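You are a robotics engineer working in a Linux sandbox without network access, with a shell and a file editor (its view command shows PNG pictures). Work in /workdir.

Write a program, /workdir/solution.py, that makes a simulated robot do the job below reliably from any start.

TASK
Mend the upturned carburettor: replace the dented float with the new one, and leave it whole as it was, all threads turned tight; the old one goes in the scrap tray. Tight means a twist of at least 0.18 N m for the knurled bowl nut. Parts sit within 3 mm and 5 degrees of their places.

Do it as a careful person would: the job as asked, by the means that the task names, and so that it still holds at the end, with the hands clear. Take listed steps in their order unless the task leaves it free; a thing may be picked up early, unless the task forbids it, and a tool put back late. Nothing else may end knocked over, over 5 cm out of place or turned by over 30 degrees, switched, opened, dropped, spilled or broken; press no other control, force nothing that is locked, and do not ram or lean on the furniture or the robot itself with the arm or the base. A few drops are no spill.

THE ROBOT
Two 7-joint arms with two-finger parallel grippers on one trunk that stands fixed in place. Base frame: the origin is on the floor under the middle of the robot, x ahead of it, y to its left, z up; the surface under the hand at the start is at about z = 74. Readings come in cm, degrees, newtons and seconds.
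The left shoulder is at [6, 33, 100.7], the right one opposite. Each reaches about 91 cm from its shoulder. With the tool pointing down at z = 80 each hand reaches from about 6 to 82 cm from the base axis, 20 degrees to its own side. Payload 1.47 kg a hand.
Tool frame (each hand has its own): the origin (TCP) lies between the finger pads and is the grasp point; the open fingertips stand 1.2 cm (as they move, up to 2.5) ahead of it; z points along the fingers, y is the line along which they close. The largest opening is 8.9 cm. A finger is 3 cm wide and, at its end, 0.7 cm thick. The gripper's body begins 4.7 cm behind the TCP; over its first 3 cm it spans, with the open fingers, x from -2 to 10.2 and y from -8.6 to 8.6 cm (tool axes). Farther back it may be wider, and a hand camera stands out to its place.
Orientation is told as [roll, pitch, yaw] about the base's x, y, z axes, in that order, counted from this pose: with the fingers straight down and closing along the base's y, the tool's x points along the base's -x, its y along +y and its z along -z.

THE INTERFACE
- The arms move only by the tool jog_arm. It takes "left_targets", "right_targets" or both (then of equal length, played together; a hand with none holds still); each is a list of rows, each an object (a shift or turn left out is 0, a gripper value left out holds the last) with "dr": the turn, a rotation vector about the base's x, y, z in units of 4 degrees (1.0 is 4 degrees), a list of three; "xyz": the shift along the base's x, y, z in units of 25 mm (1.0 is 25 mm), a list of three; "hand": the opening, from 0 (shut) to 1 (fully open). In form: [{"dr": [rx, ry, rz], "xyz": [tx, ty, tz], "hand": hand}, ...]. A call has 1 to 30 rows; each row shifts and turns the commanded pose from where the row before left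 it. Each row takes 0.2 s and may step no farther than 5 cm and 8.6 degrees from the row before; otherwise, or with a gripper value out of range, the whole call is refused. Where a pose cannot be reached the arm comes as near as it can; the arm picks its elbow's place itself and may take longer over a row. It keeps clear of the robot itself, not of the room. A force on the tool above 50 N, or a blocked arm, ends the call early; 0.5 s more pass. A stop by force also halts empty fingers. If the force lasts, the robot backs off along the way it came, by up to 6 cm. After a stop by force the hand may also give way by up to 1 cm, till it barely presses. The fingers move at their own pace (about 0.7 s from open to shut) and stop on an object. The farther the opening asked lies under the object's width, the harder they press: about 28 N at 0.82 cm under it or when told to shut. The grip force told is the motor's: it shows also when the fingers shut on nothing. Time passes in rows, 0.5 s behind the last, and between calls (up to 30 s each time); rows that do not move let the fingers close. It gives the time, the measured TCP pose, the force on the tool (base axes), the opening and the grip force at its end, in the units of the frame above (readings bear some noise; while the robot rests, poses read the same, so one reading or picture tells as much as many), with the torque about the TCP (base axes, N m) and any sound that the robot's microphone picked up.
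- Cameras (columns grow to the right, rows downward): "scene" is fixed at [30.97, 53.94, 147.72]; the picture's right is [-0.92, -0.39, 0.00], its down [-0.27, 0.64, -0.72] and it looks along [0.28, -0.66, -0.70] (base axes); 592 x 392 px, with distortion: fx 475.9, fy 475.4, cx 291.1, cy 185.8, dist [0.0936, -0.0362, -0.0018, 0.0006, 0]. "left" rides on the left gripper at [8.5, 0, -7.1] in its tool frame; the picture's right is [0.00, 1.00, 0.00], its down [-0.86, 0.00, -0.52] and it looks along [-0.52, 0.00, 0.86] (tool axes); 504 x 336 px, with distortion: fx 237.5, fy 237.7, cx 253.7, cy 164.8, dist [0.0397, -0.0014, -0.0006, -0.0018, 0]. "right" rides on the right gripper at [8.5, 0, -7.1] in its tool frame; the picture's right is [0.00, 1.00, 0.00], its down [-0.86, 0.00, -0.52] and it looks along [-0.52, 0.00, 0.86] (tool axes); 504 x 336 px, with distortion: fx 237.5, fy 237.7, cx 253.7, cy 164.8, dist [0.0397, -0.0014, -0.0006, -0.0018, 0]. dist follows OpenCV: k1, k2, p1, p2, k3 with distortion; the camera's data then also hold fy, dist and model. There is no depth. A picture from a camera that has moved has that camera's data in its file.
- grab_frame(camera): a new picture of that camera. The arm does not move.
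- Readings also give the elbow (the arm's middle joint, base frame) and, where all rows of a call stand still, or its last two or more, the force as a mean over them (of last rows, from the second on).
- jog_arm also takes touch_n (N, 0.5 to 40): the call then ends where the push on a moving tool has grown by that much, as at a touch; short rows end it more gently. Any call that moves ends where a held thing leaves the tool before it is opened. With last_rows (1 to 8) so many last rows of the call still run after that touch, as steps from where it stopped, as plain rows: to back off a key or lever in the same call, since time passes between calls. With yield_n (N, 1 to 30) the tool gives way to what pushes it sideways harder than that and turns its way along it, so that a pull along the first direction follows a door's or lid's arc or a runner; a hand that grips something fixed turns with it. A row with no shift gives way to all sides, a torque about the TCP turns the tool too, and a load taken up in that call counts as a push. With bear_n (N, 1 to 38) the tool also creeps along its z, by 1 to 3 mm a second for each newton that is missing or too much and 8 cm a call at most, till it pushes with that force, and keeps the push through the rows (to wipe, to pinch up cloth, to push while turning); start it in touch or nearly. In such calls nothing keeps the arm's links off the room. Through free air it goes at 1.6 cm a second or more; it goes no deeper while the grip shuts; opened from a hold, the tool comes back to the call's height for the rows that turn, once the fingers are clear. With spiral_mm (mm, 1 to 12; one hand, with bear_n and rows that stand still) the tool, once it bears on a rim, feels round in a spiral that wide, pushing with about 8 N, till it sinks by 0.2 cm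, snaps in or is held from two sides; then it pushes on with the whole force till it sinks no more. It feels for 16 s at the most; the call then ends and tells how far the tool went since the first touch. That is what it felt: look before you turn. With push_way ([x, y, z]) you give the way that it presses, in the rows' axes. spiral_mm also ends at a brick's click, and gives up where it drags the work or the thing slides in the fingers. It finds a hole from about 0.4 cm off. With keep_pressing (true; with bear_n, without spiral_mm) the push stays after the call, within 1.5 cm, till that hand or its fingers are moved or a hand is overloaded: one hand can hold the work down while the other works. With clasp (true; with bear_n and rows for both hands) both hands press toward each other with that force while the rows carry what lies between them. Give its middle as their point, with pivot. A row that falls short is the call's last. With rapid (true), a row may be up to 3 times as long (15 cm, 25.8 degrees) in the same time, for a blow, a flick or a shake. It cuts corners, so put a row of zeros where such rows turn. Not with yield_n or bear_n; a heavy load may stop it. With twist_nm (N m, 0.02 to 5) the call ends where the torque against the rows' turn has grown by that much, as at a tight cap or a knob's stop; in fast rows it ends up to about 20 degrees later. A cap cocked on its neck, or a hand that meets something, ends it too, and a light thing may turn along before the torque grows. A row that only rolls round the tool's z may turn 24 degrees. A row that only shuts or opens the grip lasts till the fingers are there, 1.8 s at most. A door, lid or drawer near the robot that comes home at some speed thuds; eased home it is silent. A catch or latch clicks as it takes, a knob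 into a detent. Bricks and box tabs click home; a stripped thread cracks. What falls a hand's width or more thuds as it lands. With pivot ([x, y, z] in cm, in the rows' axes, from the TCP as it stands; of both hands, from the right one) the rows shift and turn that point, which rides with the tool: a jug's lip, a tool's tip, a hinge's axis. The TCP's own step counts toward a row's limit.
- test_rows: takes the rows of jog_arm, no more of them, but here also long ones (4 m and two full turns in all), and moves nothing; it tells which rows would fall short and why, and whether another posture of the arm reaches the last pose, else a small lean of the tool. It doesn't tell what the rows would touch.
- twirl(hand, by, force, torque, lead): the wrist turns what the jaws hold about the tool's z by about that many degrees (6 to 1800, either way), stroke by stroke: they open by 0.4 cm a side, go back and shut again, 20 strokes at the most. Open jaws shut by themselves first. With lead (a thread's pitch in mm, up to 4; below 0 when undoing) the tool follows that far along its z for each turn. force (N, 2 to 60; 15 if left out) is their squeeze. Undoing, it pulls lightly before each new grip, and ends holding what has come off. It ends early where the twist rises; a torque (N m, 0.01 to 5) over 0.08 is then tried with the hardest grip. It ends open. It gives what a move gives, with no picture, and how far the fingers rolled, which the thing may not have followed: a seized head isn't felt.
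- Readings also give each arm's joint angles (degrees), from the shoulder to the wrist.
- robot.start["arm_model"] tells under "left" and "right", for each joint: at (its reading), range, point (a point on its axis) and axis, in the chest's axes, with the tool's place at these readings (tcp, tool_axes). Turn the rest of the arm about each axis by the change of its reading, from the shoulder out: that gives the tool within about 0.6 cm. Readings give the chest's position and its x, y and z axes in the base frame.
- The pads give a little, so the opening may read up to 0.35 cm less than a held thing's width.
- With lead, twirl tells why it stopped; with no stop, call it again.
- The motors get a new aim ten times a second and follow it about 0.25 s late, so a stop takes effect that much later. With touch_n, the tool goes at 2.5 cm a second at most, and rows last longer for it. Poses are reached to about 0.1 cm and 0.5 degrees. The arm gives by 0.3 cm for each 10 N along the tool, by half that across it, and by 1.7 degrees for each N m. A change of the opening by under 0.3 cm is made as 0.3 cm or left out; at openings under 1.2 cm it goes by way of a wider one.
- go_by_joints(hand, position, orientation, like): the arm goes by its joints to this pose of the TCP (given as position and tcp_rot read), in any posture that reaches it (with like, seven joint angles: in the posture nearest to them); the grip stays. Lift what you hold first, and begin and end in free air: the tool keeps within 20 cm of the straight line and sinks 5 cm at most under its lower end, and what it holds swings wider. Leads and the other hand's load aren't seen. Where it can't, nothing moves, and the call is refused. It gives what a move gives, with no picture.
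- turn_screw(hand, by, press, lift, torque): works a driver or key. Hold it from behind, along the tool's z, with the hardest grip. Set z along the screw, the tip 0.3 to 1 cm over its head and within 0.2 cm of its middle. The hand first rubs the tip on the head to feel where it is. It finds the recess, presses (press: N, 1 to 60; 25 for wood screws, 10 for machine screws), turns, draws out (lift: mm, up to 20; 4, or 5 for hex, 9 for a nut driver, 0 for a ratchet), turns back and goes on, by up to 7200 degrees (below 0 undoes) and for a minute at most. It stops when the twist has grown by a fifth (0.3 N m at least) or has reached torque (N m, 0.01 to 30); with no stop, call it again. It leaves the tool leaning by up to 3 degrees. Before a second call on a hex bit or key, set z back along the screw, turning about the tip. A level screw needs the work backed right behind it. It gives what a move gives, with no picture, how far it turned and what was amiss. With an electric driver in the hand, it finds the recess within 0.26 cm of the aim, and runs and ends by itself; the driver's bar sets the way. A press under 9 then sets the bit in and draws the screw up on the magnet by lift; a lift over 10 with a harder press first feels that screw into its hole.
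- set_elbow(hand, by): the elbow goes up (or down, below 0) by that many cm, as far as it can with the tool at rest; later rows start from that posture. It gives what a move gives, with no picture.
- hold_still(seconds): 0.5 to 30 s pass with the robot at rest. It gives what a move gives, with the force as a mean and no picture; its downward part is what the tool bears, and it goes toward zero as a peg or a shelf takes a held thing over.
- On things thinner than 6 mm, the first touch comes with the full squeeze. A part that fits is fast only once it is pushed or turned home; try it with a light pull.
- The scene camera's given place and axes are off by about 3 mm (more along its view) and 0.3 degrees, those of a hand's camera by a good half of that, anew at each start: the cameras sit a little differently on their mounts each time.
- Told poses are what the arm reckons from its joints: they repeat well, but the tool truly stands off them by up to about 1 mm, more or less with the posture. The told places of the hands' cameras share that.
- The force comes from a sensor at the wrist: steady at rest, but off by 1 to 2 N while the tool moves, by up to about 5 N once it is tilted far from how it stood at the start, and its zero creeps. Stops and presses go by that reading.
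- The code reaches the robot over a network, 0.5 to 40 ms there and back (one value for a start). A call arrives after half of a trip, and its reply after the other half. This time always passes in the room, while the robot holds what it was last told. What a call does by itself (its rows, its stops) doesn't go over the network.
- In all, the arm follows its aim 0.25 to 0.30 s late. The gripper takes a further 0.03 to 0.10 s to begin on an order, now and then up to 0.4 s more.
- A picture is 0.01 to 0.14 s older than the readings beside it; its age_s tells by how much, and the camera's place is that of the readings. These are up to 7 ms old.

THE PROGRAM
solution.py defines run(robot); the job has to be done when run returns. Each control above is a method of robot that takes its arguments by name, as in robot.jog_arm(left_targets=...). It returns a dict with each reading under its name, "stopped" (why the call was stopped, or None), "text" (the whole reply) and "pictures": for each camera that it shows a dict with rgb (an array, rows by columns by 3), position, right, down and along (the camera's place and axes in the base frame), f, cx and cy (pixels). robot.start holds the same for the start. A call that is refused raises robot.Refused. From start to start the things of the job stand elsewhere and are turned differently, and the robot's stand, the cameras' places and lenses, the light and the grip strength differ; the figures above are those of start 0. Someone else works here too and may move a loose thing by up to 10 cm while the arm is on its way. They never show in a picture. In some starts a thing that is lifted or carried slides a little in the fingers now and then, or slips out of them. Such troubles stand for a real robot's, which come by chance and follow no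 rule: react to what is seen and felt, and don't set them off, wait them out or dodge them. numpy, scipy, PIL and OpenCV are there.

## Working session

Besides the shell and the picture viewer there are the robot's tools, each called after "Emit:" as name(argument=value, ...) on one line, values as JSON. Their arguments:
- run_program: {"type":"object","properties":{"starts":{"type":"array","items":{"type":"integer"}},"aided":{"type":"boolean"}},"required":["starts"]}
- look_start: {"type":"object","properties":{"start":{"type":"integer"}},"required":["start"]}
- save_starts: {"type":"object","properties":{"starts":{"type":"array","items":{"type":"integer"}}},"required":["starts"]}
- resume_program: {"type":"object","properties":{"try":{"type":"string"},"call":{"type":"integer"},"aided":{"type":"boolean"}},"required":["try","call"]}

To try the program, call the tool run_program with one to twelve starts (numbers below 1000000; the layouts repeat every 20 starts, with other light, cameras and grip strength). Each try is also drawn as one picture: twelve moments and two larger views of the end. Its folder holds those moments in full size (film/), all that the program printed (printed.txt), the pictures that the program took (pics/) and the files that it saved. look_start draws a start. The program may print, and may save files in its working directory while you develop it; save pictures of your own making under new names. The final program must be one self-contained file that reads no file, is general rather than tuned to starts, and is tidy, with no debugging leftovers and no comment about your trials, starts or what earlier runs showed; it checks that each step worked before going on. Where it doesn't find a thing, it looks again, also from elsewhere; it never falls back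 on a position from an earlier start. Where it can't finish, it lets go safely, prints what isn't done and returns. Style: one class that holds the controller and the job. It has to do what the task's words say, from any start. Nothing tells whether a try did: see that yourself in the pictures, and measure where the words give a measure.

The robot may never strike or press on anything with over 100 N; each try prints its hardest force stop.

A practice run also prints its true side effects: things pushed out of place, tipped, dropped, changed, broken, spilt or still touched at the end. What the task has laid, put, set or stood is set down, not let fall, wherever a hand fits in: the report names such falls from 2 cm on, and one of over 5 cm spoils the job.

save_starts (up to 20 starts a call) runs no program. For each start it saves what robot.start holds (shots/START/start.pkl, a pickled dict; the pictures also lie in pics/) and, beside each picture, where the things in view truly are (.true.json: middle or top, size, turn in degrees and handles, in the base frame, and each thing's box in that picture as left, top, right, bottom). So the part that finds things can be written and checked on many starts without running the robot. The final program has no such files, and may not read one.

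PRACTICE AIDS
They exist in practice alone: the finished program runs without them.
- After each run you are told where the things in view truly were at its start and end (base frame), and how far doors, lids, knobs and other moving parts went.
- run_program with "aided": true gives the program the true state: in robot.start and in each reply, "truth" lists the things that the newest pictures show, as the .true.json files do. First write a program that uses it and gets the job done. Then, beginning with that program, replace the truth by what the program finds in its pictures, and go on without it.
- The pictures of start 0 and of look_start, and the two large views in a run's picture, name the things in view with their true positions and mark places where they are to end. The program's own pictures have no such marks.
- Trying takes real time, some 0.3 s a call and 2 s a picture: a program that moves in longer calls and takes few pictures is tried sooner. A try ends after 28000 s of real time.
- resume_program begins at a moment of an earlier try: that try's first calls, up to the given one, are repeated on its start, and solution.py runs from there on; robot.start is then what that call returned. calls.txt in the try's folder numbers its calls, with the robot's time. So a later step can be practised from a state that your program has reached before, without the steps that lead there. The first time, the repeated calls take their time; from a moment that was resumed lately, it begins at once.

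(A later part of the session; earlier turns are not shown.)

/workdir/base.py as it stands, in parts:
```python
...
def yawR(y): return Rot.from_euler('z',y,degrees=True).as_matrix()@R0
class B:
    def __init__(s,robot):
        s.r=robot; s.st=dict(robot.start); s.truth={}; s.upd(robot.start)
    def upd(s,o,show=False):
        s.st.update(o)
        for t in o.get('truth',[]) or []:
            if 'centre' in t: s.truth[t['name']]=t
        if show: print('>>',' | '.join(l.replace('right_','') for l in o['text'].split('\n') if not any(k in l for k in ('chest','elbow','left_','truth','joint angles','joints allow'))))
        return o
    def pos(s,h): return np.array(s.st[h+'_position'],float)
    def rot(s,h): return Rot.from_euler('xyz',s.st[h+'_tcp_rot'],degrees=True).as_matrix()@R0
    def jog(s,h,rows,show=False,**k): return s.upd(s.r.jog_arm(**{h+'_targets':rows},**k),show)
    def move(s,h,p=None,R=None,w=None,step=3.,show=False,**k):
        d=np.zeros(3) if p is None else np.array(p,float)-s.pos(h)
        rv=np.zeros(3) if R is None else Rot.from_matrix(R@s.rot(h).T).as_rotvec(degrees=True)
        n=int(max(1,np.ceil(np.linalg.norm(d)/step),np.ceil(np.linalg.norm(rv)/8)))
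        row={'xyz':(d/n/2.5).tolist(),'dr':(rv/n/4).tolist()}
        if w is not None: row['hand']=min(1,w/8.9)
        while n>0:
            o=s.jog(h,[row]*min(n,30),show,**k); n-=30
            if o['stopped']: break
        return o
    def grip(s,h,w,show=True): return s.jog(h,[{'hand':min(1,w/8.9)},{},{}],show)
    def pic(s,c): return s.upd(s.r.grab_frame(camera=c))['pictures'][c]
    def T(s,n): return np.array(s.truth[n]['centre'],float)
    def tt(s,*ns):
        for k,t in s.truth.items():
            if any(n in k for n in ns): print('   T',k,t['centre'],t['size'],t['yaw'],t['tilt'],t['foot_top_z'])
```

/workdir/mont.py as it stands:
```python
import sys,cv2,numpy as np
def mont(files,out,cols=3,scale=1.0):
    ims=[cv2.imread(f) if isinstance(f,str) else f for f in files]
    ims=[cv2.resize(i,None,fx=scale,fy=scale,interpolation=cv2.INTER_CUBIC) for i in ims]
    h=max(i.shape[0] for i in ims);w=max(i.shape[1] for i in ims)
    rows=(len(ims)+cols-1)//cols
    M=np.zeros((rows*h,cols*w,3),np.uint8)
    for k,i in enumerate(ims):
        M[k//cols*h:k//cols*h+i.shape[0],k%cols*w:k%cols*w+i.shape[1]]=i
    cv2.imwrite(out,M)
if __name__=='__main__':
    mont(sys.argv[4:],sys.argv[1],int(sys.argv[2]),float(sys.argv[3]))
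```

```bash
cd /workdir/runs/003_start0; head -14 printed.txt | cut -c1-480; ls pics | grep png | tr '\n' ' '; cd ../..; python3 mont.py v/a.png 3 1 $(ls runs/003_start0/pics/*right.png | tail -9)
```

```text
>> time: 161.3 | position: [56.94, -5.08, 91.07] | tcp_rot: [0.3, -1.0, 39.7] | wrist_force: [-0.3, -0.3, -0.2] | mean force: [-0.32, -0.24, -0.19] | moment: [0.03, -0.05, 0.01] | width: 3.85 | finger_force: 0.1 | fingers rolled: -900.0 | strokes: 6
   T upturned carburettor [57.0, -5.1, 82.2] [12.5, 10.5, 12.8] -113.0 0 [75.8, 88.6]
   T knurled bowl nut [57.0, -5.1, 88.9] [2.6, 2.6, 1.4] 112.0 0 [88.2, 89.6]
>> time: 229.3 | position: [56.93, -5.12, 91.32] | tcp_rot: [0.5, 1.1, -127.8] | wrist_force: [-0.1, 0.0, 0.0] | mean force: [-0.1, 0.06, -0.03] | moment: [-0.03, -0.03, 0.01] | width: 3.87 | finger_force: 0.1 | fingers rolled: -612.0 | strokes: 6
   T upturned carburettor [57.0, -5.1, 82.2] [12.5, 10.5, 12.8] -113.0 0 [75.8, 88.6]
   T knurled bowl nut [57.0, -5.1, 89.0] [2.6, 2.6, 1.4] -32.0 0 [88.3, 89.7]
>> time: 272.8 | position: [56.97, -5.05, 91.34] | tcp_rot: [0.4, 0.9, -121.8] | wrist_force: [-0.2, 0.1, -0.2] | mean force: [-0.13, 0.06, -0.15] | moment: [-0.04, -0.04, 0.02] | width: 3.87 | finger_force: 0.0 | fingers rolled: -165.0 | strokes: 6 | stopped: it turns too hard, or the strokes slip, at about 0.42 N m
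   T upturned carburettor [57.1, -5.1, 82.2] [12.5, 10.5, 12.8] -113.0 0 [75.8, 88.6]
   T knurled bowl nut [57.1, -5.1, 89.0] [2.6, 2.6, 1.4] -33.0 0 [88.3, 89.7]
>> time: 310.4 | position: [56.93, -5.02, 91.91] | tcp_rot: [0.6, 0.6, -120.1] | wrist_force: [-0.3, -0.1, -0.8] | moment: [-0.02, -0.05, 0.01] | width: 2.53 | finger_force: 27.6 | fingers rolled: -243.0 | strokes: 5 | stopped: it has come off its thread and is still held
   T upturned carburettor [57.1, -5.1, 82.2] [12.5, 10.5, 12.8] -113.0 0 [75.8, 88.6]
   T knurled bowl nut [57.0, -5.1, 89.6] [2.6, 2.6, 1.4] 14.0 1 [88.8, 90.3]
>> time: 313.0 | position: [56.94, -5.04, 94.92] | tcp_rot: [0.7, 0.7, -120.1] | wrist_force: [-0.1, 0.1, -0.9] | moment: [-0.04, -0.02, 0.01] | width: 2.53 | finger_force: 27.8
   T knurled bowl nut [57.0, -5.1, 92.6] [2.6, 2.6, 1.4] 14.0 1 [91.9, 93.3]
037_right.png 040_right.png 043_right.png 046_right.png 049_right.png 051_right.png 056_right.png 059_right.png 063_right.png 066_right.png 068_right.png 069_scene.png 075_right.png 078_right.png 080_right.png 
```

View /workdir/v/a.png

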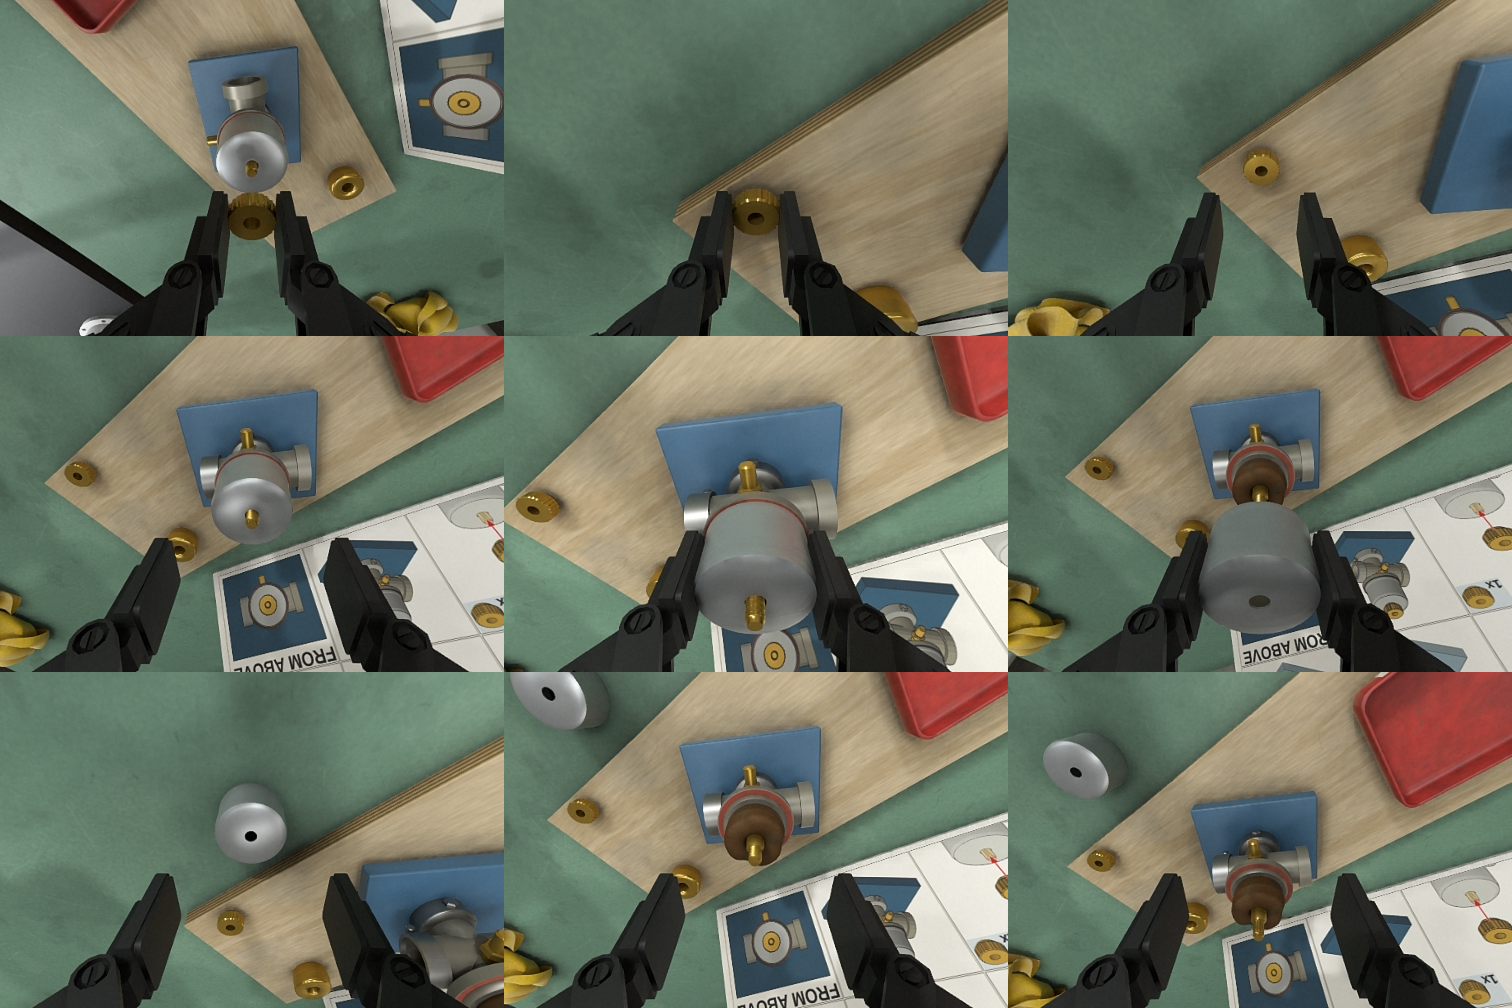

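```bash
cd /workdir; tail -2 runs/003_start0/calls.txt; cat > e1.py <<'E'
def run(robot):
    b=B(robot);h='right'
    c=np.array([57.05,-5.1,85.5])
    b.move(h,c+[0,0,7],yawR(-60),w=6.5)
    def P(t): print(t,b.pos(h),b.st['right_tcp_rot'],b.st['right_wrist_force'])
    P('a')
    for d in ([.02,0,0],[-.02,0,0],[0,.02,0],[0,0,.02]):
        out=[]
        for i in range(10):
            b.jog(h,[{'xyz':[x/2.5 for x in d]}]); out.append(b.pos(h))
        print(d,np.array(out).T)
    b.move(h,c+[0,0,1.6],step=.5,touch_n=3,show=True); b.pic(h); b.grip(h,3.6); b.pic(h)
    b.move(h,c+[0,0,9],step=.5,show=True); b.pic(h); b.tt('dent')
    t=b.T('scrap tray')
    b.move(h,[t[0],t[1],94]); b.move(h,[t[0],t[1],81]); b.move(h,[t[0],t[1],78],step=.15,touch_n=2,show=True); b.grip(h,5.2); b.pic(h);b.move(h,[t[0],t[1],94]); b.pic(h); b.tt('dent')
    b.move(h,c+[0,0,7],w=8.9); b.pic(h)
    b.move(h,c+[0,0,2]); b.pic(h)
    b.move(h,c+[0,0,9])
    f=b.T('new float')
    b.move(h,[f[0],f[1],94],yawR(-60)); b.move(h,f+[0,0,6],w=6.5); b.pic(h)
    b.move(h,f+[0,0,1.6],step=.5,touch_n=3,show=True); b.pic(h); b.grip(h,3.7); b.pic(h)
    b.move(h,[f[0],f[1],94]); b.move(h,c+[0,0,7]); b.move(h,c+[0,0,6.2],show=True); b.pic(h); b.tt('new')
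    b.move(h,c+[0,0,1],step=.15,touch_n=2,show=True); b.pic(h); b.tt('new','upt')
E
cat base.py e1.py > solution.py
```

```text
68 350.9 s jog_arm
69 351.0 s grab_frame
```

Emit:
resume_program(try="003_start0", call=69, aided=true)

```text
start 0: the program ran to its end; ended at 425 s after 73 calls; force stops 0; side effects: carb float is still touched; picture: runs/004_start0/film.png
truly, at the start (base frame, cm): upturned carburettor middle [57.0, -5.1, 82.2], turned -113.0 degrees; new float middle [63.0, -19.1, 76.9], turned -48.0 degrees; float bowl middle [57.0, -5.1, 85.8], turned -113.0 degrees; knurled bowl nut middle [57.0, -5.1, 88.3], turned -113.0 degrees; scrap tray top [53.8, 14.4, 76.2], turned -84.0 degrees; scrap tray middle [53.8, 14.4, 77.1], turned -84.0 degrees; carburettor board middle [56.2, -2.3, 74.9], turned -84.0 degrees
truly, at the end (base frame, cm): upturned carburettor middle [57.1, -5.1, 82.2], turned -113.0 degrees; new float middle [57.1, -5.1, 85.5], turned -48.0 degrees; float bowl middle [42.0, -15.2, 75.8], turned -113.0 degrees; knurled bowl nut middle [50.1, -22.1, 76.5], turned 104.0 degrees; dented float middle [53.8, 14.5, 77.3], turned -110.0 degrees; scrap tray top [53.8, 14.4, 76.2], turned -84.0 degrees; carburettor board middle [56.2, -2.3, 74.9], turned -84.0 degrees; scrap tray middle [53.8, 14.4, 77.1], turned -84.0 degrees; carburettor leaflet middle [82.7, -0.4, 87.3], turned -95.0 degrees
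0] | wrist_force: [-0.1, 0.5, 0.1] | moment: [-0.11, -0.03, 0.01] | width: 6.51 | finger_force: 0.0
>> time: 387.2 | position: [57.1, -5.15, 87.04] | tcp_rot: [-0.1, 0.3, -60.0] | wrist_force: [-0.1, 0.4, 0.0] | mean force: [-0.09, 0.44, 0.05] | moment: [-0.1, -0.03, 0.02] | width: 4.16 | finger_force: 16.4
>> time: 390.7 | position: [57.08, -5.17, 94.62] | tcp_rot: [0.0, 0.3, -59.9] | wrist_force: [-0.3, 0.4, -0.5] | moment: [-0.09, -0.06, 0.01] | width: 4.16 | finger_force: 16.0
   T dented float [57.1, -5.2, 93.1] [4.2, 4.2, 2.2] -113.0 0 [92.0, 94.2]
>> time: 398.7 | position: [53.82, 14.37, 78.85] | tcp_rot: [-0.1, 0.2, -59.9] | wrist_force: [-0.3, 0.1, 0.5] | moment: [-0.1, -0.05, 0.01] | width: 4.11 | finger_force: 15.4 | stopped in row 18 (right hand): the force on the tool changed by as much as was asked; the commanded pose now lies on the row's line, as far along as the tool got
>> time: 400.1 | position: [53.82, 14.38, 78.85] | tcp_rot: [-0.1, 0.2, -59.9] | wrist_force: [-0.2, 0.3, -0.1] | mean force: [-0.27, 0.29, 0.07] | moment: [-0.08, -0.05, 0.01] | width: 5.17 | finger_force: 0.1
   T dented float [53.8, 14.5, 77.3] [4.2, 4.2, 2.2] -110.0 0 [76.2, 78.4]
>> time: 411.7 | position: [62.99, -19.1, 78.55] | tcp_rot: [-0.1, 0.0, -60.0] | wrist_force: [-0.3, 0.0, 0.0] | moment: [-0.04, -0.05, 0.02] | width: 6.49 | finger_force: 0.0
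>> time: 413.1 | position: [62.99, -19.1, 78.54] | tcp_rot: [-0.1, 0.0, -60.0] | wrist_force: [-0.3, 0.2, 0.0] | mean force: [-0.2, 0.16, -0.08] | moment: [-0.07, -0.06, 0.02] | width: 4.07 | finger_force: 11.0
>> time: 417.6 | position: [56.99, -5.04, 91.63] | tcp_rot: [-0.1, -0.1, -60.0] | wrist_force: [-0.3, 0.3, -0.3] | moment: [-0.07, -0.06, 0.02] | width: 4.07 | finger_force: 10.9
   T new float [57.0, -5.1, 90.0] [4.2, 4.2, 2.2] -48.0 0 [88.9, 91.1]
>> time: 424.1 | position: [57.04, -5.09, 87.2] | tcp_rot: [-0.1, 0.0, -60.0] | wrist_force: [-0.2, 0.1, -0.1] | moment: [-0.05, -0.04, 0.01] | width: 4.07 | finger_force: 10.0
>> time: 425.2 | position: [57.05, -5.07, 87.13] | tcp_rot: [-0.1, -0.1, -60.0] | wrist_force: [0.1, 0.3, 0.5] | moment: [-0.07, -0.03, 0.01] | width: 4.07 | finger_force: 10.3 | stopped in row 3 (right hand): the force on the tool changed by as much as was asked; the commanded pose now lies on the row's line, as far along as the tool got
   T upturned carburettor [57.1, -5.1, 82.2] [12.5, 10.5, 12.8] -113.0 0 [75.8, 88.6]
   T new float [57.1, -5.1, 85.5] [4.2, 4.2, 2.2] -48.0 0 [84.4, 86.6]
```

```bash
cd /workdir; head -16 runs/004_start0/printed.txt | cut -c1-300; python3 - <<'E'
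import glob,cv2
from mont import mont
fs=sorted(glob.glob('runs/004_start0/pics/*right.png'));print(fs)
mont([cv2.imread(f)[100:310,155:355] for f in fs],'v/a.png',4,2)
E
```

```text
a [57.03 -5.08 92.59] [0.0, 0.3, -60.1] [-0.1, 0.3, 0.1]
[0.02, 0, 0] [[57.11 57.1  57.11 57.11 57.11 57.25 57.24 57.24 57.24 57.24]
 [-5.08 -5.09 -5.09 -5.09 -5.09 -5.14 -5.13 -5.13 -5.13 -5.13]
 [92.53 92.51 92.52 92.51 92.52 92.55 92.53 92.54 92.54 92.54]]
[-0.02, 0, 0] [[57.24 57.24 57.24 57.24 57.24 57.11 57.13 57.13 57.13 57.13]
 [-5.13 -5.13 -5.13 -5.13 -5.13 -5.1  -5.11 -5.11 -5.11 -5.11]
 [92.54 92.54 92.54 92.54 92.54 92.51 92.52 92.52 92.52 92.52]]
[0, 0.02, 0] [[57.13 57.13 57.13 57.13 57.07 57.07 57.07 57.07 57.07 57.05]
 [-5.11 -5.11 -5.11 -5.11 -4.97 -4.98 -4.98 -4.98 -4.98 -4.89]
 [92.52 92.52 92.52 92.52 92.52 92.52 92.52 92.52 92.52 92.53]]
[0, 0, 0.02] [[57.05 57.05 57.05 57.05 57.06 57.06 57.06 57.06 57.06 57.04]
 [-4.89 -4.89 -4.89 -4.89 -4.89 -4.89 -4.89 -4.89 -4.89 -4.89]
 [92.53 92.53 92.53 92.53 92.62 92.62 92.62 92.62 92.62 92.73]]
>> time: 385.6 | position: [57.1, -5.15, 87.03] | tcp_rot: [-0.1, 0.3, -60.0] | wrist_force: [-0.1, 0.5, 0.1] | moment: [-0.11, -0.03, 0.01] | width: 6.51 | finger_force: 0.0
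>> time: 387.2 | position: [57.1, -5.15, 87.04] | tcp_rot: [-0.1, 0.3, -60.0] | wrist_force: [-0.1, 0.4, 0.0] | mean force: [-0.09, 0.44, 0.05] | moment: [-0.1, -0.03, 0.02] | width: 4.16 | finger_force: 16.4
>> time: 390.7 | position: [57.08, -5.17, 94.62] | tcp_rot: [0.0, 0.3, -59.9] | wrist_force: [-0.3, 0.4, -0.5] | moment: [-0.09, -0.06, 0.01] | width: 4.16 | finger_force: 16.0
['runs/004_start0/pics/083_right.png', 'runs/004_start0/pics/128_right.png', 'runs/004_start0/pics/130_right.png', 'runs/004_start0/pics/132_right.png', 'runs/004_start0/pics/137_right.png', 'runs/004_start0/pics/139_right.png', 'runs/004_start0/pics/141_right.png', 'runs/004_start0/pics/143_right.png', 'runs/004_start0/pics/148_right.png', 'runs/004_start0/pics/150_right.png', 'runs/004_start0/pics/152_right.png', 'runs/004_start0/pics/156_right.png', 'runs/004_start0/pics/159_right.png']
```

View /workdir/v/a.png

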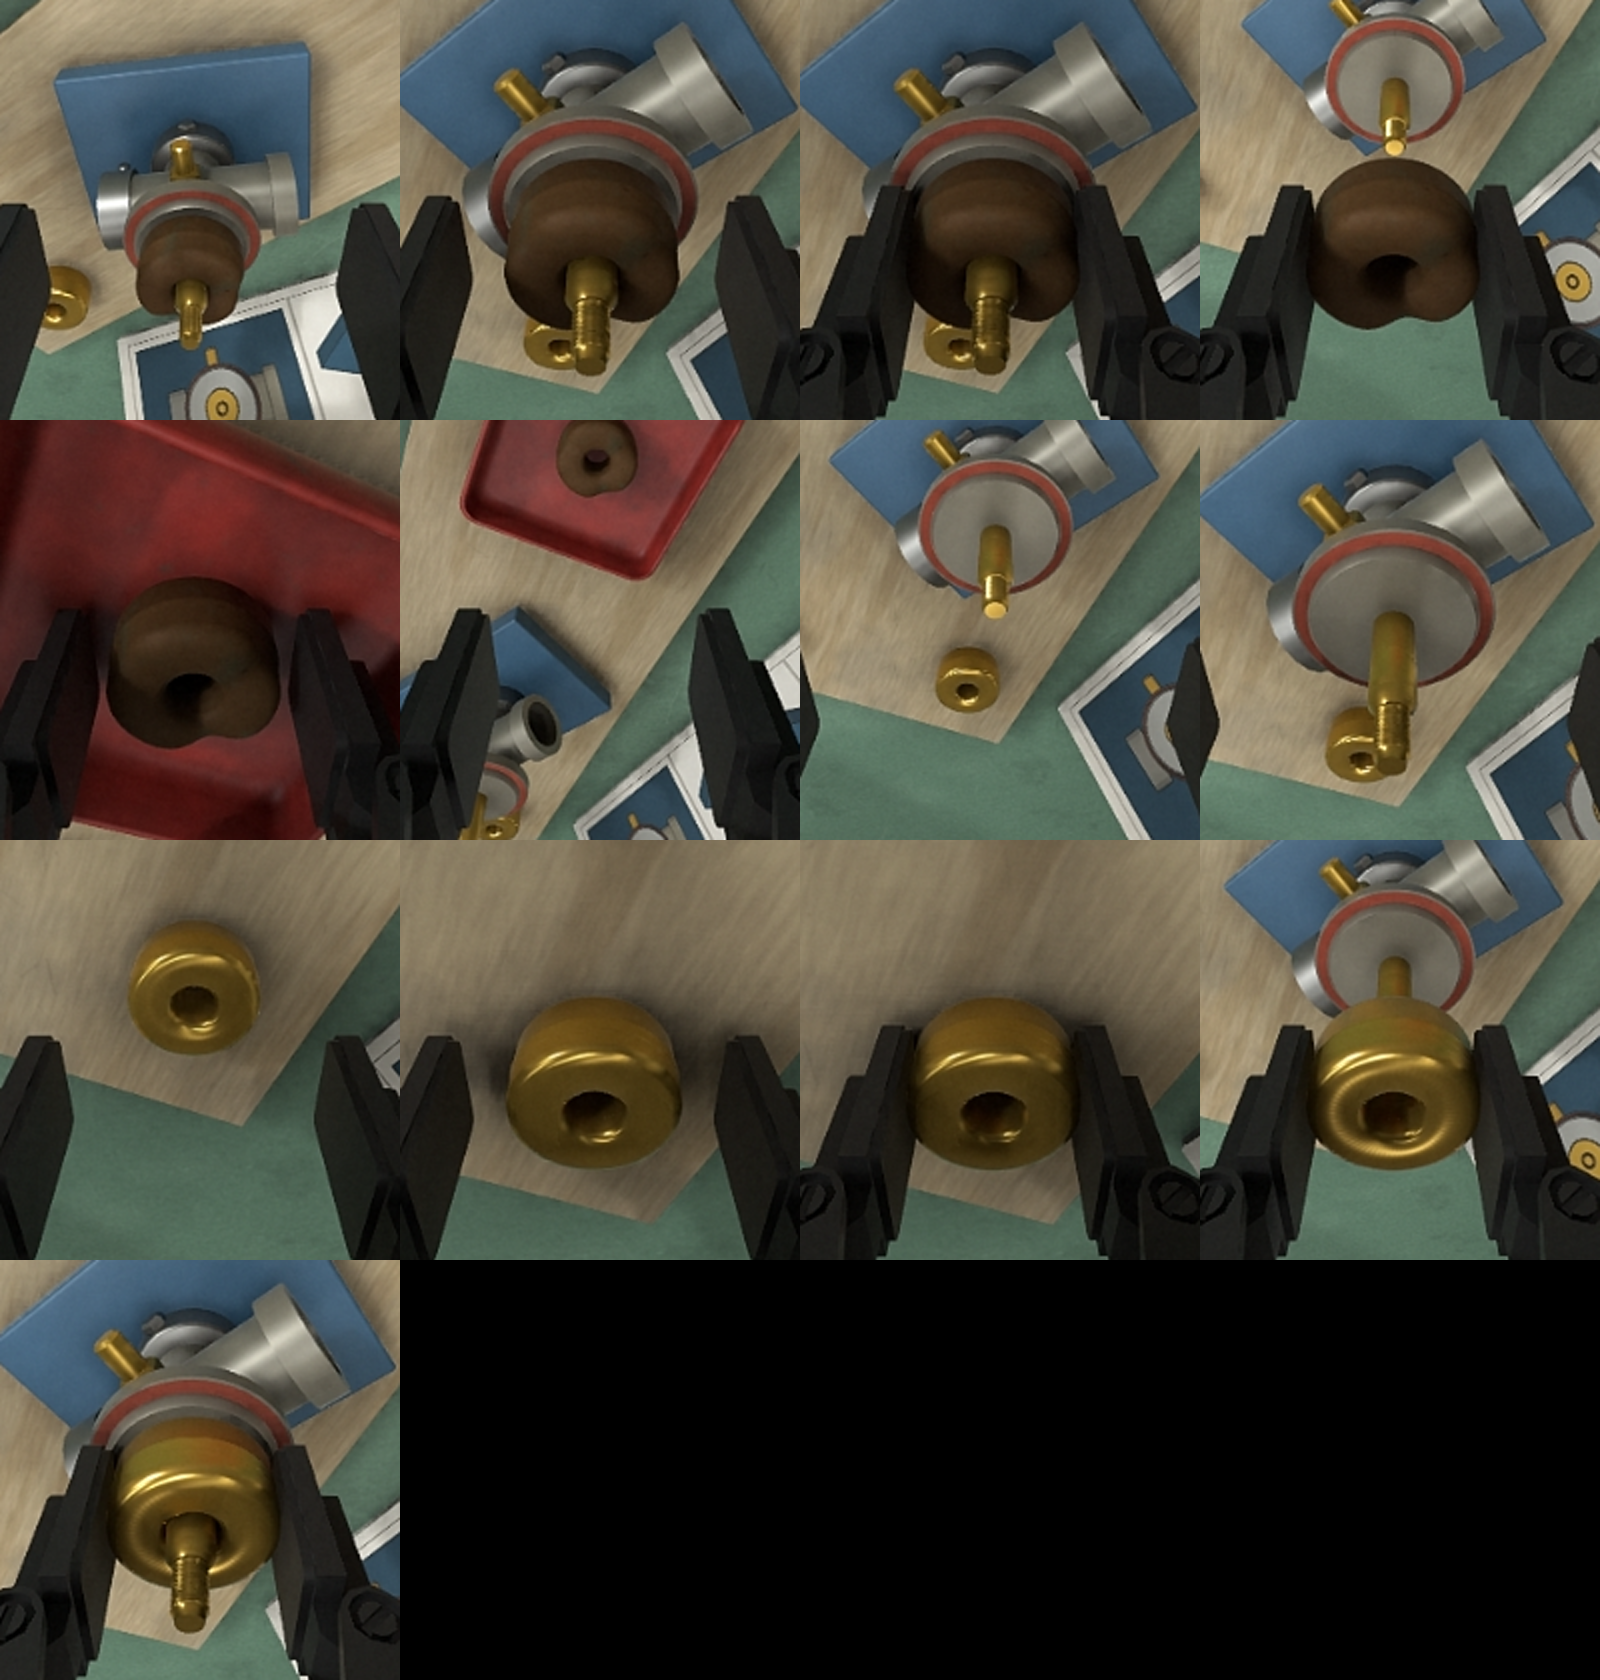

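```bash
cd /workdir; tail -1 runs/004_start0/calls.txt; python3 - <<'E'
s=open('base.py').read()
a=s.index("    def move("); e=s.index("    def grip(")
s=s[:a]+'''    def move(s,h,p=None,R=None,w=None,step=3.,show=False,**k):
        cp,cR=s.cmd[h]
        d=np.zeros(3) if p is None else np.array(p,float)-cp
        rv=np.zeros(3) if R is None else Rot.from_matrix(R@cR.T).as_rotvec(degrees=True)
        return s.rel(h,d,rv,w,step,show,**k)
    def rel(s,h,d,rv=(0,0,0),w=None,step=3.,show=False,astep=8,tail=0,**k):
        d=np.array(d,float);rv=np.array(rv,float)
        N=n=int(max(1,np.ceil(np.linalg.norm(d)/step),np.ceil(np.linalg.norm(rv)/astep)))
        row={'xyz':(d/n/2.5).tolist(),'dr':(rv/n/4).tolist()}
        if w is not None: row['hand']=min(1,w/8.9)
        cp,cR=s.cmd[h]
        while n>0:
            o=s.jog(h,[row]*min(n,27)+[{}]*tail,show,**k); n-=27
            if o['stopped']: break
        t=1
        if o['stopped']:
            if np.linalg.norm(rv)>1:
                t=Rot.from_matrix(s.rot(h)@(Rot.from_rotvec(rv/2,degrees=True).as_matrix()@cR).T).as_rotvec(degrees=True)@rv/(rv@rv)+.5
            else: t=(s.pos(h)-cp)@d/(d@d)
        s.cmd[h]=(cp+d*t,Rot.from_rotvec(rv*t,degrees=True).as_matrix()@cR)
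        if 'bear_n' in k: s.cmd[h][0][2]=s.pos(h)[2]
        return o
'''+s[e:]
s=s.replace("s.upd(robot.start)\n","s.upd(robot.start); s.cmd={h:(s.pos(h),s.rot(h)) for h in ('left','right')}\n")
s=s.replace("l.replace('right_','') for","l.replace('right_','')[:150] for")
open('base.py','w').write(s)
E
cat > e1.py <<'E'
def run(robot):
    b=B(robot);h='right'
    b.cmd[h]=(np.array([57.05,-5.1,87.13]),yawR(-60))
    c=np.array([57.05,-5.1,0])
    b.grip(h,6,False); b.move(h,c+[0,0,94],w=7.5); b.tt('new')
    b.move(h,[42,-15.15,94]); b.move(h,[42,-15.15,76.8]); b.grip(h,4.9); b.move(h,[42,-15.15,94]); b.move(h,c+[0,0,94]); b.move(h,c+[0,0,92]); b.pic(h); b.tt('float bowl')
    b.move(h,c+[0,0,86.3],step=.22,touch_n=2,show=True); b.pic(h); b.tt('float')
    b.grip(h,7,False); b.move(h,c+[0,0,94]); b.move(h,[50.1,-22.1,94],w=4); b.move(h,[50.1,-22.1,78.5]); b.grip(h,1.9); b.pic(h)
    b.move(h,[50.1,-22.1,94]); b.move(h,c+[0,0,94]); b.move(h,c+[0,0,92]); b.pic(h); b.tt('nut')
    b.move(h,c+[0,0,90],step=.11,touch_n=2,show=True); b.pic(h); b.tt('nut')
    for i in range(4):
        b.rel(h,[0,0,0],[0,0,-55],astep=8,bear_n=3,show=True)
    b.pic(h); b.tt('nut')
    for k in range(3):
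        b.grip(h,3.6,False); b.rel(h,[0,0,0],[0,0,220],astep=22,show=True); b.grip(h,2.0)
        b.rel(h,[0,0,0],[0,0,-220],astep=15,bear_n=2,twist_nm=.1,show=True); b.pic(h); b.tt('nut')
E
cat base.py e1.py > solution.py
```

```text
142 425.2 s grab_frame
```

Emit:
resume_program(try="004_start0", call=142, aided=true)

```text
start 0: the program ran to its end; ended at 492 s after 43 calls; force stops 0; side effects: carb nut is still touched; picture: runs/005_start0/film.png
truly, at the start (base frame, cm): upturned carburettor middle [57.0, -5.1, 82.2], turned -113.0 degrees; new float middle [63.0, -19.1, 76.9], turned -48.0 degrees; float bowl middle [57.0, -5.1, 85.8], turned -113.0 degrees; knurled bowl nut middle [57.0, -5.1, 88.3], turned -113.0 degrees; scrap tray top [53.8, 14.4, 76.2], turned -84.0 degrees; scrap tray middle [53.8, 14.4, 77.1], turned -84.0 degrees; carburettor board middle [56.2, -2.3, 74.9], turned -84.0 degrees
truly, at the end (base frame, cm): upturned carburettor middle [57.1, -5.1, 82.2], turned -113.0 degrees; new float middle [57.1, -5.1, 85.5], turned -48.0 degrees; float bowl middle [57.1, -5.2, 85.8], turned -116.0 degrees; knurled bowl nut middle [57.1, -5.1, 88.7], turned -56.0 degrees; dented float middle [53.9, 14.4, 77.3], turned -110.0 degrees; scrap tray top [53.8, 14.4, 76.2], turned -84.0 degrees; carburettor board middle [56.2, -2.3, 74.9], turned -84.0 degrees; scrap tray middle [53.8, 14.4, 77.1], turned -84.0 degrees; carburettor leaflet middle [82.7, -0.4, 87.3], turned -95.0 degrees
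on: [56.96, -5.07, 91.04] | tcp_rot: [-0.1, -0.2, -170.2] | wrist_force: [-2.7, -0.8, 1.2] | moment: [-0.03, -0.02, 0.03] | width: 2.53 | finger_force: 16.9
>> time: 463.5 | position: [56.98, -5.04, 91.02] | tcp_rot: [-0.1, -0.1, 134.9] | wrist_force: [-1.2, 2.4, 2.1] | moment: [-0.06, -0.02, 0.02] | width: 2.53 | finger_force: 16.7
>> time: 465.5 | position: [57.02, -5.04, 91.0] | tcp_rot: [0.0, -0.3, 80.0] | wrist_force: [-1.0, 1.9, 2.1] | moment: [-0.03, 0.02, 0.04] | width: 2.53 | finger_force: 16.9
   T knurled bowl nut [57.1, -5.1, 89.0] [2.6, 2.6, 1.4] -116.0 0 [88.3, 89.7]
>> time: 469.4 | position: [57.0, -5.04, 90.8] | tcp_rot: [0.1, -0.3, -59.7] | wrist_force: [-0.3, 0.1, -0.4] | moment: [-0.03, -0.06, 0.02] | width: 3.56 | finger_force: 0.0
>> time: 470.7 | position: [56.98, -5.06, 90.8] | tcp_rot: [0.0, -0.3, -60.2] | wrist_force: [-0.3, -0.1, -0.3] | mean force: [-0.69, -0.3, -0.17] | moment: [-0.02, -0.05, 0.02] | width: 2.55 | finger_force: 16.4
>> time: 474.3 | position: [57.0, -5.08, 90.76] | tcp_rot: [0.1, 0.0, 79.5] | wrist_force: [-0.5, 0.0, 2.5] | moment: [-0.02, 0.0, 0.04] | width: 2.55 | finger_force: 16.4
   T knurled bowl nut [57.1, -5.1, 88.9] [2.6, 2.6, 1.4] 24.0 0 [88.2, 89.6]
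>> time: 478.4 | position: [57.02, -5.1, 90.62] | tcp_rot: [0.2, -0.3, -60.2] | wrist_force: [0.2, 0.1, -0.4] | moment: [-0.03, -0.01, 0.02] | width: 3.61 | finger_force: 0.1
>> time: 479.8 | position: [56.99, -5.07, 90.65] | tcp_rot: [0.1, -0.3, -60.0] | wrist_force: [0.2, 0.3, -0.3] | mean force: [0.37, 0.45, -0.47] | moment: [-0.05, -0.01, 0.02] | width: 2.55 | finger_force: 16.7
>> time: 483.3 | position: [57.02, -5.04, 90.58] | tcp_rot: [0.1, -0.2, 79.8] | wrist_force: [-0.4, 0.3, 2.3] | moment: [-0.02, -0.04, 0.03] | width: 2.55 | finger_force: 16.2
   T knurled bowl nut [57.1, -5.1, 88.8] [2.6, 2.6, 1.4] 164.0 0 [88.1, 89.5]
>> time: 487.4 | position: [57.01, -5.1, 90.52] | tcp_rot: [0.1, -0.3, -59.9] | wrist_force: [0.0, -0.1, -0.2] | moment: [-0.01, -0.02, 0.01] | width: 3.56 | finger_force: 0.1
>> time: 488.7 | position: [57.05, -5.14, 90.5] | tcp_rot: [0.2, 0.1, -60.0] | wrist_force: [0.4, -2.6, 0.2] | mean force: [0.19, -1.4, 0.08] | moment: [-0.01, -0.07, 0.02] | width: 2.53 | finger_force: 13.7
>> time: 492.3 | position: [57.02, -4.95, 90.4] | tcp_rot: [0.1, -0.3, 80.0] | wrist_force: [-0.3, 2.3, 2.0] | moment: [-0.01, 0.0, 0.03] | width: 2.53 | finger_force: 13.6
   T knurled bowl nut [57.1, -5.1, 88.7] [2.6, 2.6, 1.4] -56.0 0 [88.0, 89.4]
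```

```bash
cd /workdir; head -22 runs/005_start0/printed.txt | cut -c1-330
```

```text
   T new float [57.0, -5.1, 85.5] [4.2, 4.2, 2.2] -48.0 0 [84.4, 86.6]
>> time: 433.3 | position: [41.93, -15.2, 76.77] | tcp_rot: [-0.2, -0.1, -60.0] | wrist_force: [-0.1, 0.0, -0.2] | mean force: [-0.18, -0.02, -0.12] | moment: [-0.03, -0.03, 0.01] | width: 5.37 | finger_force: 13.7
   T float bowl [57.0, -5.0, 91.2] [5.4, 5.4, 3.6] -115.0 0 [89.3, 93.0]
>> time: 442.5 | position: [57.03, -5.07, 87.73] | tcp_rot: [0.1, -0.1, -60.0] | wrist_force: [-0.1, 0.0, -0.5] | moment: [-0.03, -0.03, 0.01] | width: 5.32 | finger_force: 12.8 | stopped in row 21 (right hand): the force on the tool changed by as much as was asked; the commanded pose now lies on the row's line, as far along as 
   T new float [57.0, -5.1, 85.5] [4.2, 4.2, 2.2] -48.0 0 [84.4, 86.6]
   T float bowl [57.0, -5.0, 86.9] [5.4, 5.4, 3.6] -115.0 0 [85.0, 88.7]
   T dented float [53.9, 14.4, 77.3] [4.2, 4.2, 2.2] -110.0 0 [76.2, 78.4]
>> time: 450.6 | position: [50.05, -22.09, 78.52] | tcp_rot: [0.1, -0.1, -60.0] | wrist_force: [-0.3, 0.1, -0.2] | mean force: [-0.32, 0.13, -0.11] | moment: [-0.04, -0.06, 0.02] | width: 2.53 | finger_force: 17.1
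   T knurled bowl nut [57.1, -5.1, 90.1] [2.6, 2.6, 1.4] 104.0 0 [89.4, 90.8]
>> time: 457.6 | position: [57.0, -5.09, 91.08] | tcp_rot: [0.0, -0.1, -60.0] | wrist_force: [-0.4, -0.1, -0.3] | moment: [-0.04, 0.0, 0.01] | width: 2.53 | finger_force: 16.5 | stopped in row 10 (right hand): the force on the tool changed by as much as was asked; the commanded pose now lies on the row's line, as far along as 
   T knurled bowl nut [57.1, -5.1, 89.0] [2.6, 2.6, 1.4] 104.0 0 [88.3, 89.7]
>> time: 459.6 | position: [56.98, -5.09, 91.06] | tcp_rot: [-0.1, -0.1, -114.9] | wrist_force: [-0.7, -0.1, 2.2] | moment: [-0.06, -0.01, 0.02] | width: 2.53 | finger_force: 16.9
>> time: 461.6 | position: [56.96, -5.07, 91.04] | tcp_rot: [-0.1, -0.2, -170.2] | wrist_force: [-2.7, -0.8, 1.2] | moment: [-0.03, -0.02, 0.03] | width: 2.53 | finger_force: 16.9
>> time: 463.5 | position: [56.98, -5.04, 91.02] | tcp_rot: [-0.1, -0.1, 134.9] | wrist_force: [-1.2, 2.4, 2.1] | moment: [-0.06, -0.02, 0.02] | width: 2.53 | finger_force: 16.7
>> time: 465.5 | position: [57.02, -5.04, 91.0] | tcp_rot: [0.0, -0.3, 80.0] | wrist_force: [-1.0, 1.9, 2.1] | moment: [-0.03, 0.02, 0.04] | width: 2.53 | finger_force: 16.9
   T knurled bowl nut [57.1, -5.1, 89.0] [2.6, 2.6, 1.4] -116.0 0 [88.3, 89.7]
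>> time: 469.4 | position: [57.0, -5.04, 90.8] | tcp_rot: [0.1, -0.3, -59.7] | wrist_force: [-0.3, 0.1, -0.4] | moment: [-0.03, -0.06, 0.02] | width: 3.56 | finger_force: 0.0
>> time: 470.7 | position: [56.98, -5.06, 90.8] | tcp_rot: [0.0, -0.3, -60.2] | wrist_force: [-0.3, -0.1, -0.3] | mean force: [-0.69, -0.3, -0.17] | moment: [-0.02, -0.05, 0.02] | width: 2.55 | finger_force: 16.4
>> time: 474.3 | position: [57.0, -5.08, 90.76] | tcp_rot: [0.1, 0.0, 79.5] | wrist_force: [-0.5, 0.0, 2.5] | moment: [-0.02, 0.0, 0.04] | width: 2.55 | finger_force: 16.4
   T knurled bowl nut [57.1, -5.1, 88.9] [2.6, 2.6, 1.4] 24.0 0 [88.2, 89.6]
>> time: 478.4 | position: [57.02, -5.1, 90.62] | tcp_rot: [0.2, -0.3, -60.2] | wrist_force: [0.2, 0.1, -0.4] | moment: [-0.03, -0.01, 0.02] | width: 3.61 | finger_force: 0.1
>> time: 479.8 | position: [56.99, -5.07, 90.65] | tcp_rot: [0.1, -0.3, -60.0] | wrist_force: [0.2, 0.3, -0.3] | mean force: [0.37, 0.45, -0.47] | moment: [-0.05, -0.01, 0.02] | width: 2.55 | finger_force: 16.7
```

```bash
cd /workdir; cat > e1.py <<'E'
def run(robot):
    b=B(robot);h='right'
    def P(t): print(t,b.st['time'],b.pos(h),b.st['right_tcp_rot'],b.st['right_wrist_force'],b.st['right_moment'],b.st['right_width'],b.st['right_finger_force'],(b.st['stopped'] or '')[:200], [l for l in b.st['text'].split('\n') if 'sound' in l or 'hear' in l])
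    b.cmd[h]=(np.array([57.05,-5.1,87.13]),yawR(-60))
    c=np.array([57.05,-5.1,0])
    b.grip(h,6,False); b.move(h,c+[0,0,94],w=7.5)
    b.move(h,[42,-15.15,94]); b.move(h,[42,-15.15,76.8]); b.grip(h,4.7); b.move(h,[42,-15.15,94]); b.move(h,c+[0,0,94]); b.move(h,c+[0,0.15,89])
    b.move(h,c+[0,0.15,86.3],step=.22,touch_n=2);P('touch')
    o=b.jog(h,[{}]*3,bear_n=5,spiral_mm=4); print(o['text']); b.pic(h); b.tt('float bowl','upt')
    b.cmd[h]=(b.pos(h),yawR(-60))
    b.grip(h,7,False); b.move(h,c+[0,0,94]); b.cmd[h]=(b.pos(h),yawR(-60)); b.move(h,[50.1,-22.1,94],w=4); b.move(h,[50.1,-22.1,78.5]); b.grip(h,1.9)
    b.move(h,[50.1,-22.1,94]); b.move(h,c+[0,0,94]); b.move(h,c+[0,0,92])
    b.move(h,c+[0,0,90],step=.11,touch_n=2);P('touch')
    for k in range(14):
        o=b.rel(h,[0,0,0],[0,0,-240],astep=20,bear_n=2,twist_nm=.1); P('stroke')
        if o['stopped']: break
        z=b.pos(h)[2]
        b.jog(h,[{'hand':3.6/8.9}]); b.cmd[h]=(b.pos(h),b.cmd[h][1]); b.rel(h,[0,0,0],[0,0,240],astep=23.9); b.move(h,c+[0,0,z]); b.jog(h,[{'hand':1.9/8.9}]); P('grip')
    b.pic(h); b.tt('nut','upt')
    z=b.pos(h)[2]; y=b.st['right_tcp_rot'][2]; y=y-360 if y>0 else y
    b.jog(h,[{'hand':3.6/8.9}]); b.cmd[h]=(b.pos(h),b.rot(h)); b.rel(h,[0,0,0],[0,0,-60-y],astep=23.9); b.move(h,c+[0,0,z]); b.grip(h,0);P('grip')
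    for i in range(24):
        b.rel(h,[0,0,0],[0,0,-4],tail=2); P('t')
        if i%4==3: b.pic(h); b.tt('nut','upt')
    for i in range(12):
        b.rel(h,[0,0,0],[0,0,4],tail=2); P('u')
        if i%4==3: b.pic(h); b.tt('nut','upt')
E
cat base.py e1.py > solution.py
```

```text
(no output)
```

Emit:
resume_program(try="004_start0", call=142, aided=true)

```text
start 0: the program ran to its end; ended at 565 s after 101 calls; force stops 0; side effects: carb nut is still touched; picture: runs/006_start0/film.png
truly, at the start (base frame, cm): upturned carburettor middle [57.0, -5.1, 82.2], turned -113.0 degrees; new float middle [63.0, -19.1, 76.9], turned -48.0 degrees; float bowl middle [57.0, -5.1, 85.8], turned -113.0 degrees; knurled bowl nut middle [57.0, -5.1, 88.3], turned -113.0 degrees; scrap tray top [53.8, 14.4, 76.2], turned -84.0 degrees; scrap tray middle [53.8, 14.4, 77.1], turned -84.0 degrees; carburettor board middle [56.2, -2.3, 74.9], turned -84.0 degrees
truly, at the end (base frame, cm): upturned carburettor middle [57.1, -5.2, 82.2], turned -113.0 degrees; new float middle [57.1, -5.1, 85.5], turned -48.0 degrees; float bowl middle [57.1, -5.1, 85.8], turned -106.0 degrees; knurled bowl nut middle [57.1, -5.2, 88.5], turned 7.0 degrees; dented float middle [53.9, 14.4, 77.3], turned -110.0 degrees; scrap tray top [53.8, 14.4, 76.2], turned -84.0 degrees; carburettor board middle [56.2, -2.3, 74.9], turned -84.0 degrees; scrap tray middle [53.8, 14.4, 77.1], turned -84.0 degrees; carburettor leaflet middle [82.7, -0.4, 87.3], turned -95.0 degrees
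09 90.1 ] [0.0, -0.2, -140.1] [-3.1, -1.5, 0.9] [-0.09, -0.06, 0.05] 2.55 27.7  []
   T upturned carburettor [57.1, -5.2, 82.2] [12.5, 10.5, 12.8] -113.0 0 [75.8, 88.6]
   T knurled bowl nut [57.1, -5.2, 88.5] [2.6, 2.6, 1.4] -24.0 0 [87.8, 89.2]
t 547.9 [57.02 -5.08 90.1 ] [0.0, -0.2, -144.3] [-3.0, -2.0, 0.7] [-0.03, -0.03, 0.03] 2.55 27.7  []
t 549.1 [57.02 -5.08 90.1 ] [0.0, -0.2, -148.0] [-3.3, -1.6, 1.0] [-0.02, -0.02, 0.04] 2.55 27.5  []
t 550.2 [57.02 -5.08 90.1 ] [0.0, -0.2, -152.1] [-3.1, -1.4, 0.9] [-0.04, 0.0, 0.05] 2.55 28.1  []
t 551.4 [57.02 -5.08 90.1 ] [0.0, -0.1, -156.1] [-2.7, -1.7, 0.9] [-0.06, 0.03, 0.04] 2.55 27.6  []
   T upturned carburettor [57.1, -5.2, 82.2] [12.5, 10.5, 12.8] -113.0 0 [75.8, 88.6]
   T knurled bowl nut [57.1, -5.2, 88.5] [2.6, 2.6, 1.4] -40.0 0 [87.8, 89.2]
u 552.5 [57.03 -5.08 90.1 ] [0.0, -0.2, -152.2] [-3.4, -1.4, 0.7] [-0.03, -0.03, 0.0] 2.55 28.2  []
u 553.7 [57.03 -5.08 90.1 ] [0.0, -0.1, -148.4] [-3.1, -1.1, 0.9] [-0.08, 0.03, 0.0] 2.55 27.3  []
u 554.9 [57.03 -5.08 90.1 ] [0.0, -0.2, -144.5] [-3.2, -2.0, 0.8] [-0.02, -0.04, 0.0] 2.55 27.5  []
u 556.0 [57.03 -5.08 90.1 ] [0.0, 0.0, -140.2] [-3.2, -1.7, 0.8] [-0.03, -0.03, 0.0] 2.55 27.5  []
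   T upturned carburettor [57.1, -5.2, 82.2] [12.5, 10.5, 12.8] -113.0 0 [75.8, 88.6]
   T knurled bowl nut [57.1, -5.2, 88.5] [2.6, 2.6, 1.4] -24.0 0 [87.8, 89.2]
u 557.2 [57.03 -5.08 90.1 ] [0.0, -0.1, -136.2] [-3.5, -1.2, 0.9] [-0.08, -0.05, -0.01] 2.55 27.8  []
u 558.3 [57.04 -5.08 90.1 ] [0.1, -0.2, -132.2] [-3.3, -2.0, 0.8] [-0.02, -0.03, -0.01] 2.55 28.1  []
u 559.5 [57.04 -5.08 90.11] [0.0, -0.2, -128.4] [-0.3, -0.2, 0.1] [-0.03, -0.03, 0.02] 2.55 28.3  []
u 560.6 [57.04 -5.08 90.11] [0.1, -0.2, -124.1] [-0.2, -0.1, 0.1] [-0.01, -0.03, 0.02] 2.55 28.0  []
   T upturned carburettor [57.1, -5.2, 82.2] [12.5, 10.5, 12.8] -113.0 0 [75.8, 88.6]
   T knurled bowl nut [57.1, -5.2, 88.5] [2.6, 2.6, 1.4] -8.0 0 [87.8, 89.2]
u 561.8 [57.04 -5.08 90.11] [0.1, -0.2, -120.4] [0.0, -0.3, -0.1] [0.0, -0.04, 0.02] 2.55 28.1  []
u 563.0 [57.04 -5.08 90.11] [0.1, -0.2, -116.4] [0.2, -0.1, 0.1] [-0.04, 0.0, 0.03] 2.55 28.4  []
u 564.1 [57.04 -5.08 90.11] [0.1, -0.2, -112.2] [0.1, 0.1, 0.0] [-0.04, -0.02, 0.01] 2.55 27.7  []
u 565.3 [57.04 -5.08 90.11] [0.1, -0.2, -108.4] [0.0, 0.1, 0.1] [-0.02, -0.02, 0.01] 2.55 28.2  []
   T upturned carburettor [57.1, -5.2, 82.2] [12.5, 10.5, 12.8] -113.0 0 [75.8, 88.6]
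   T knurled bowl nut [57.1, -5.2, 88.5] [2.6, 2.6, 1.4] 7.0 0 [87.8, 89.2]
```

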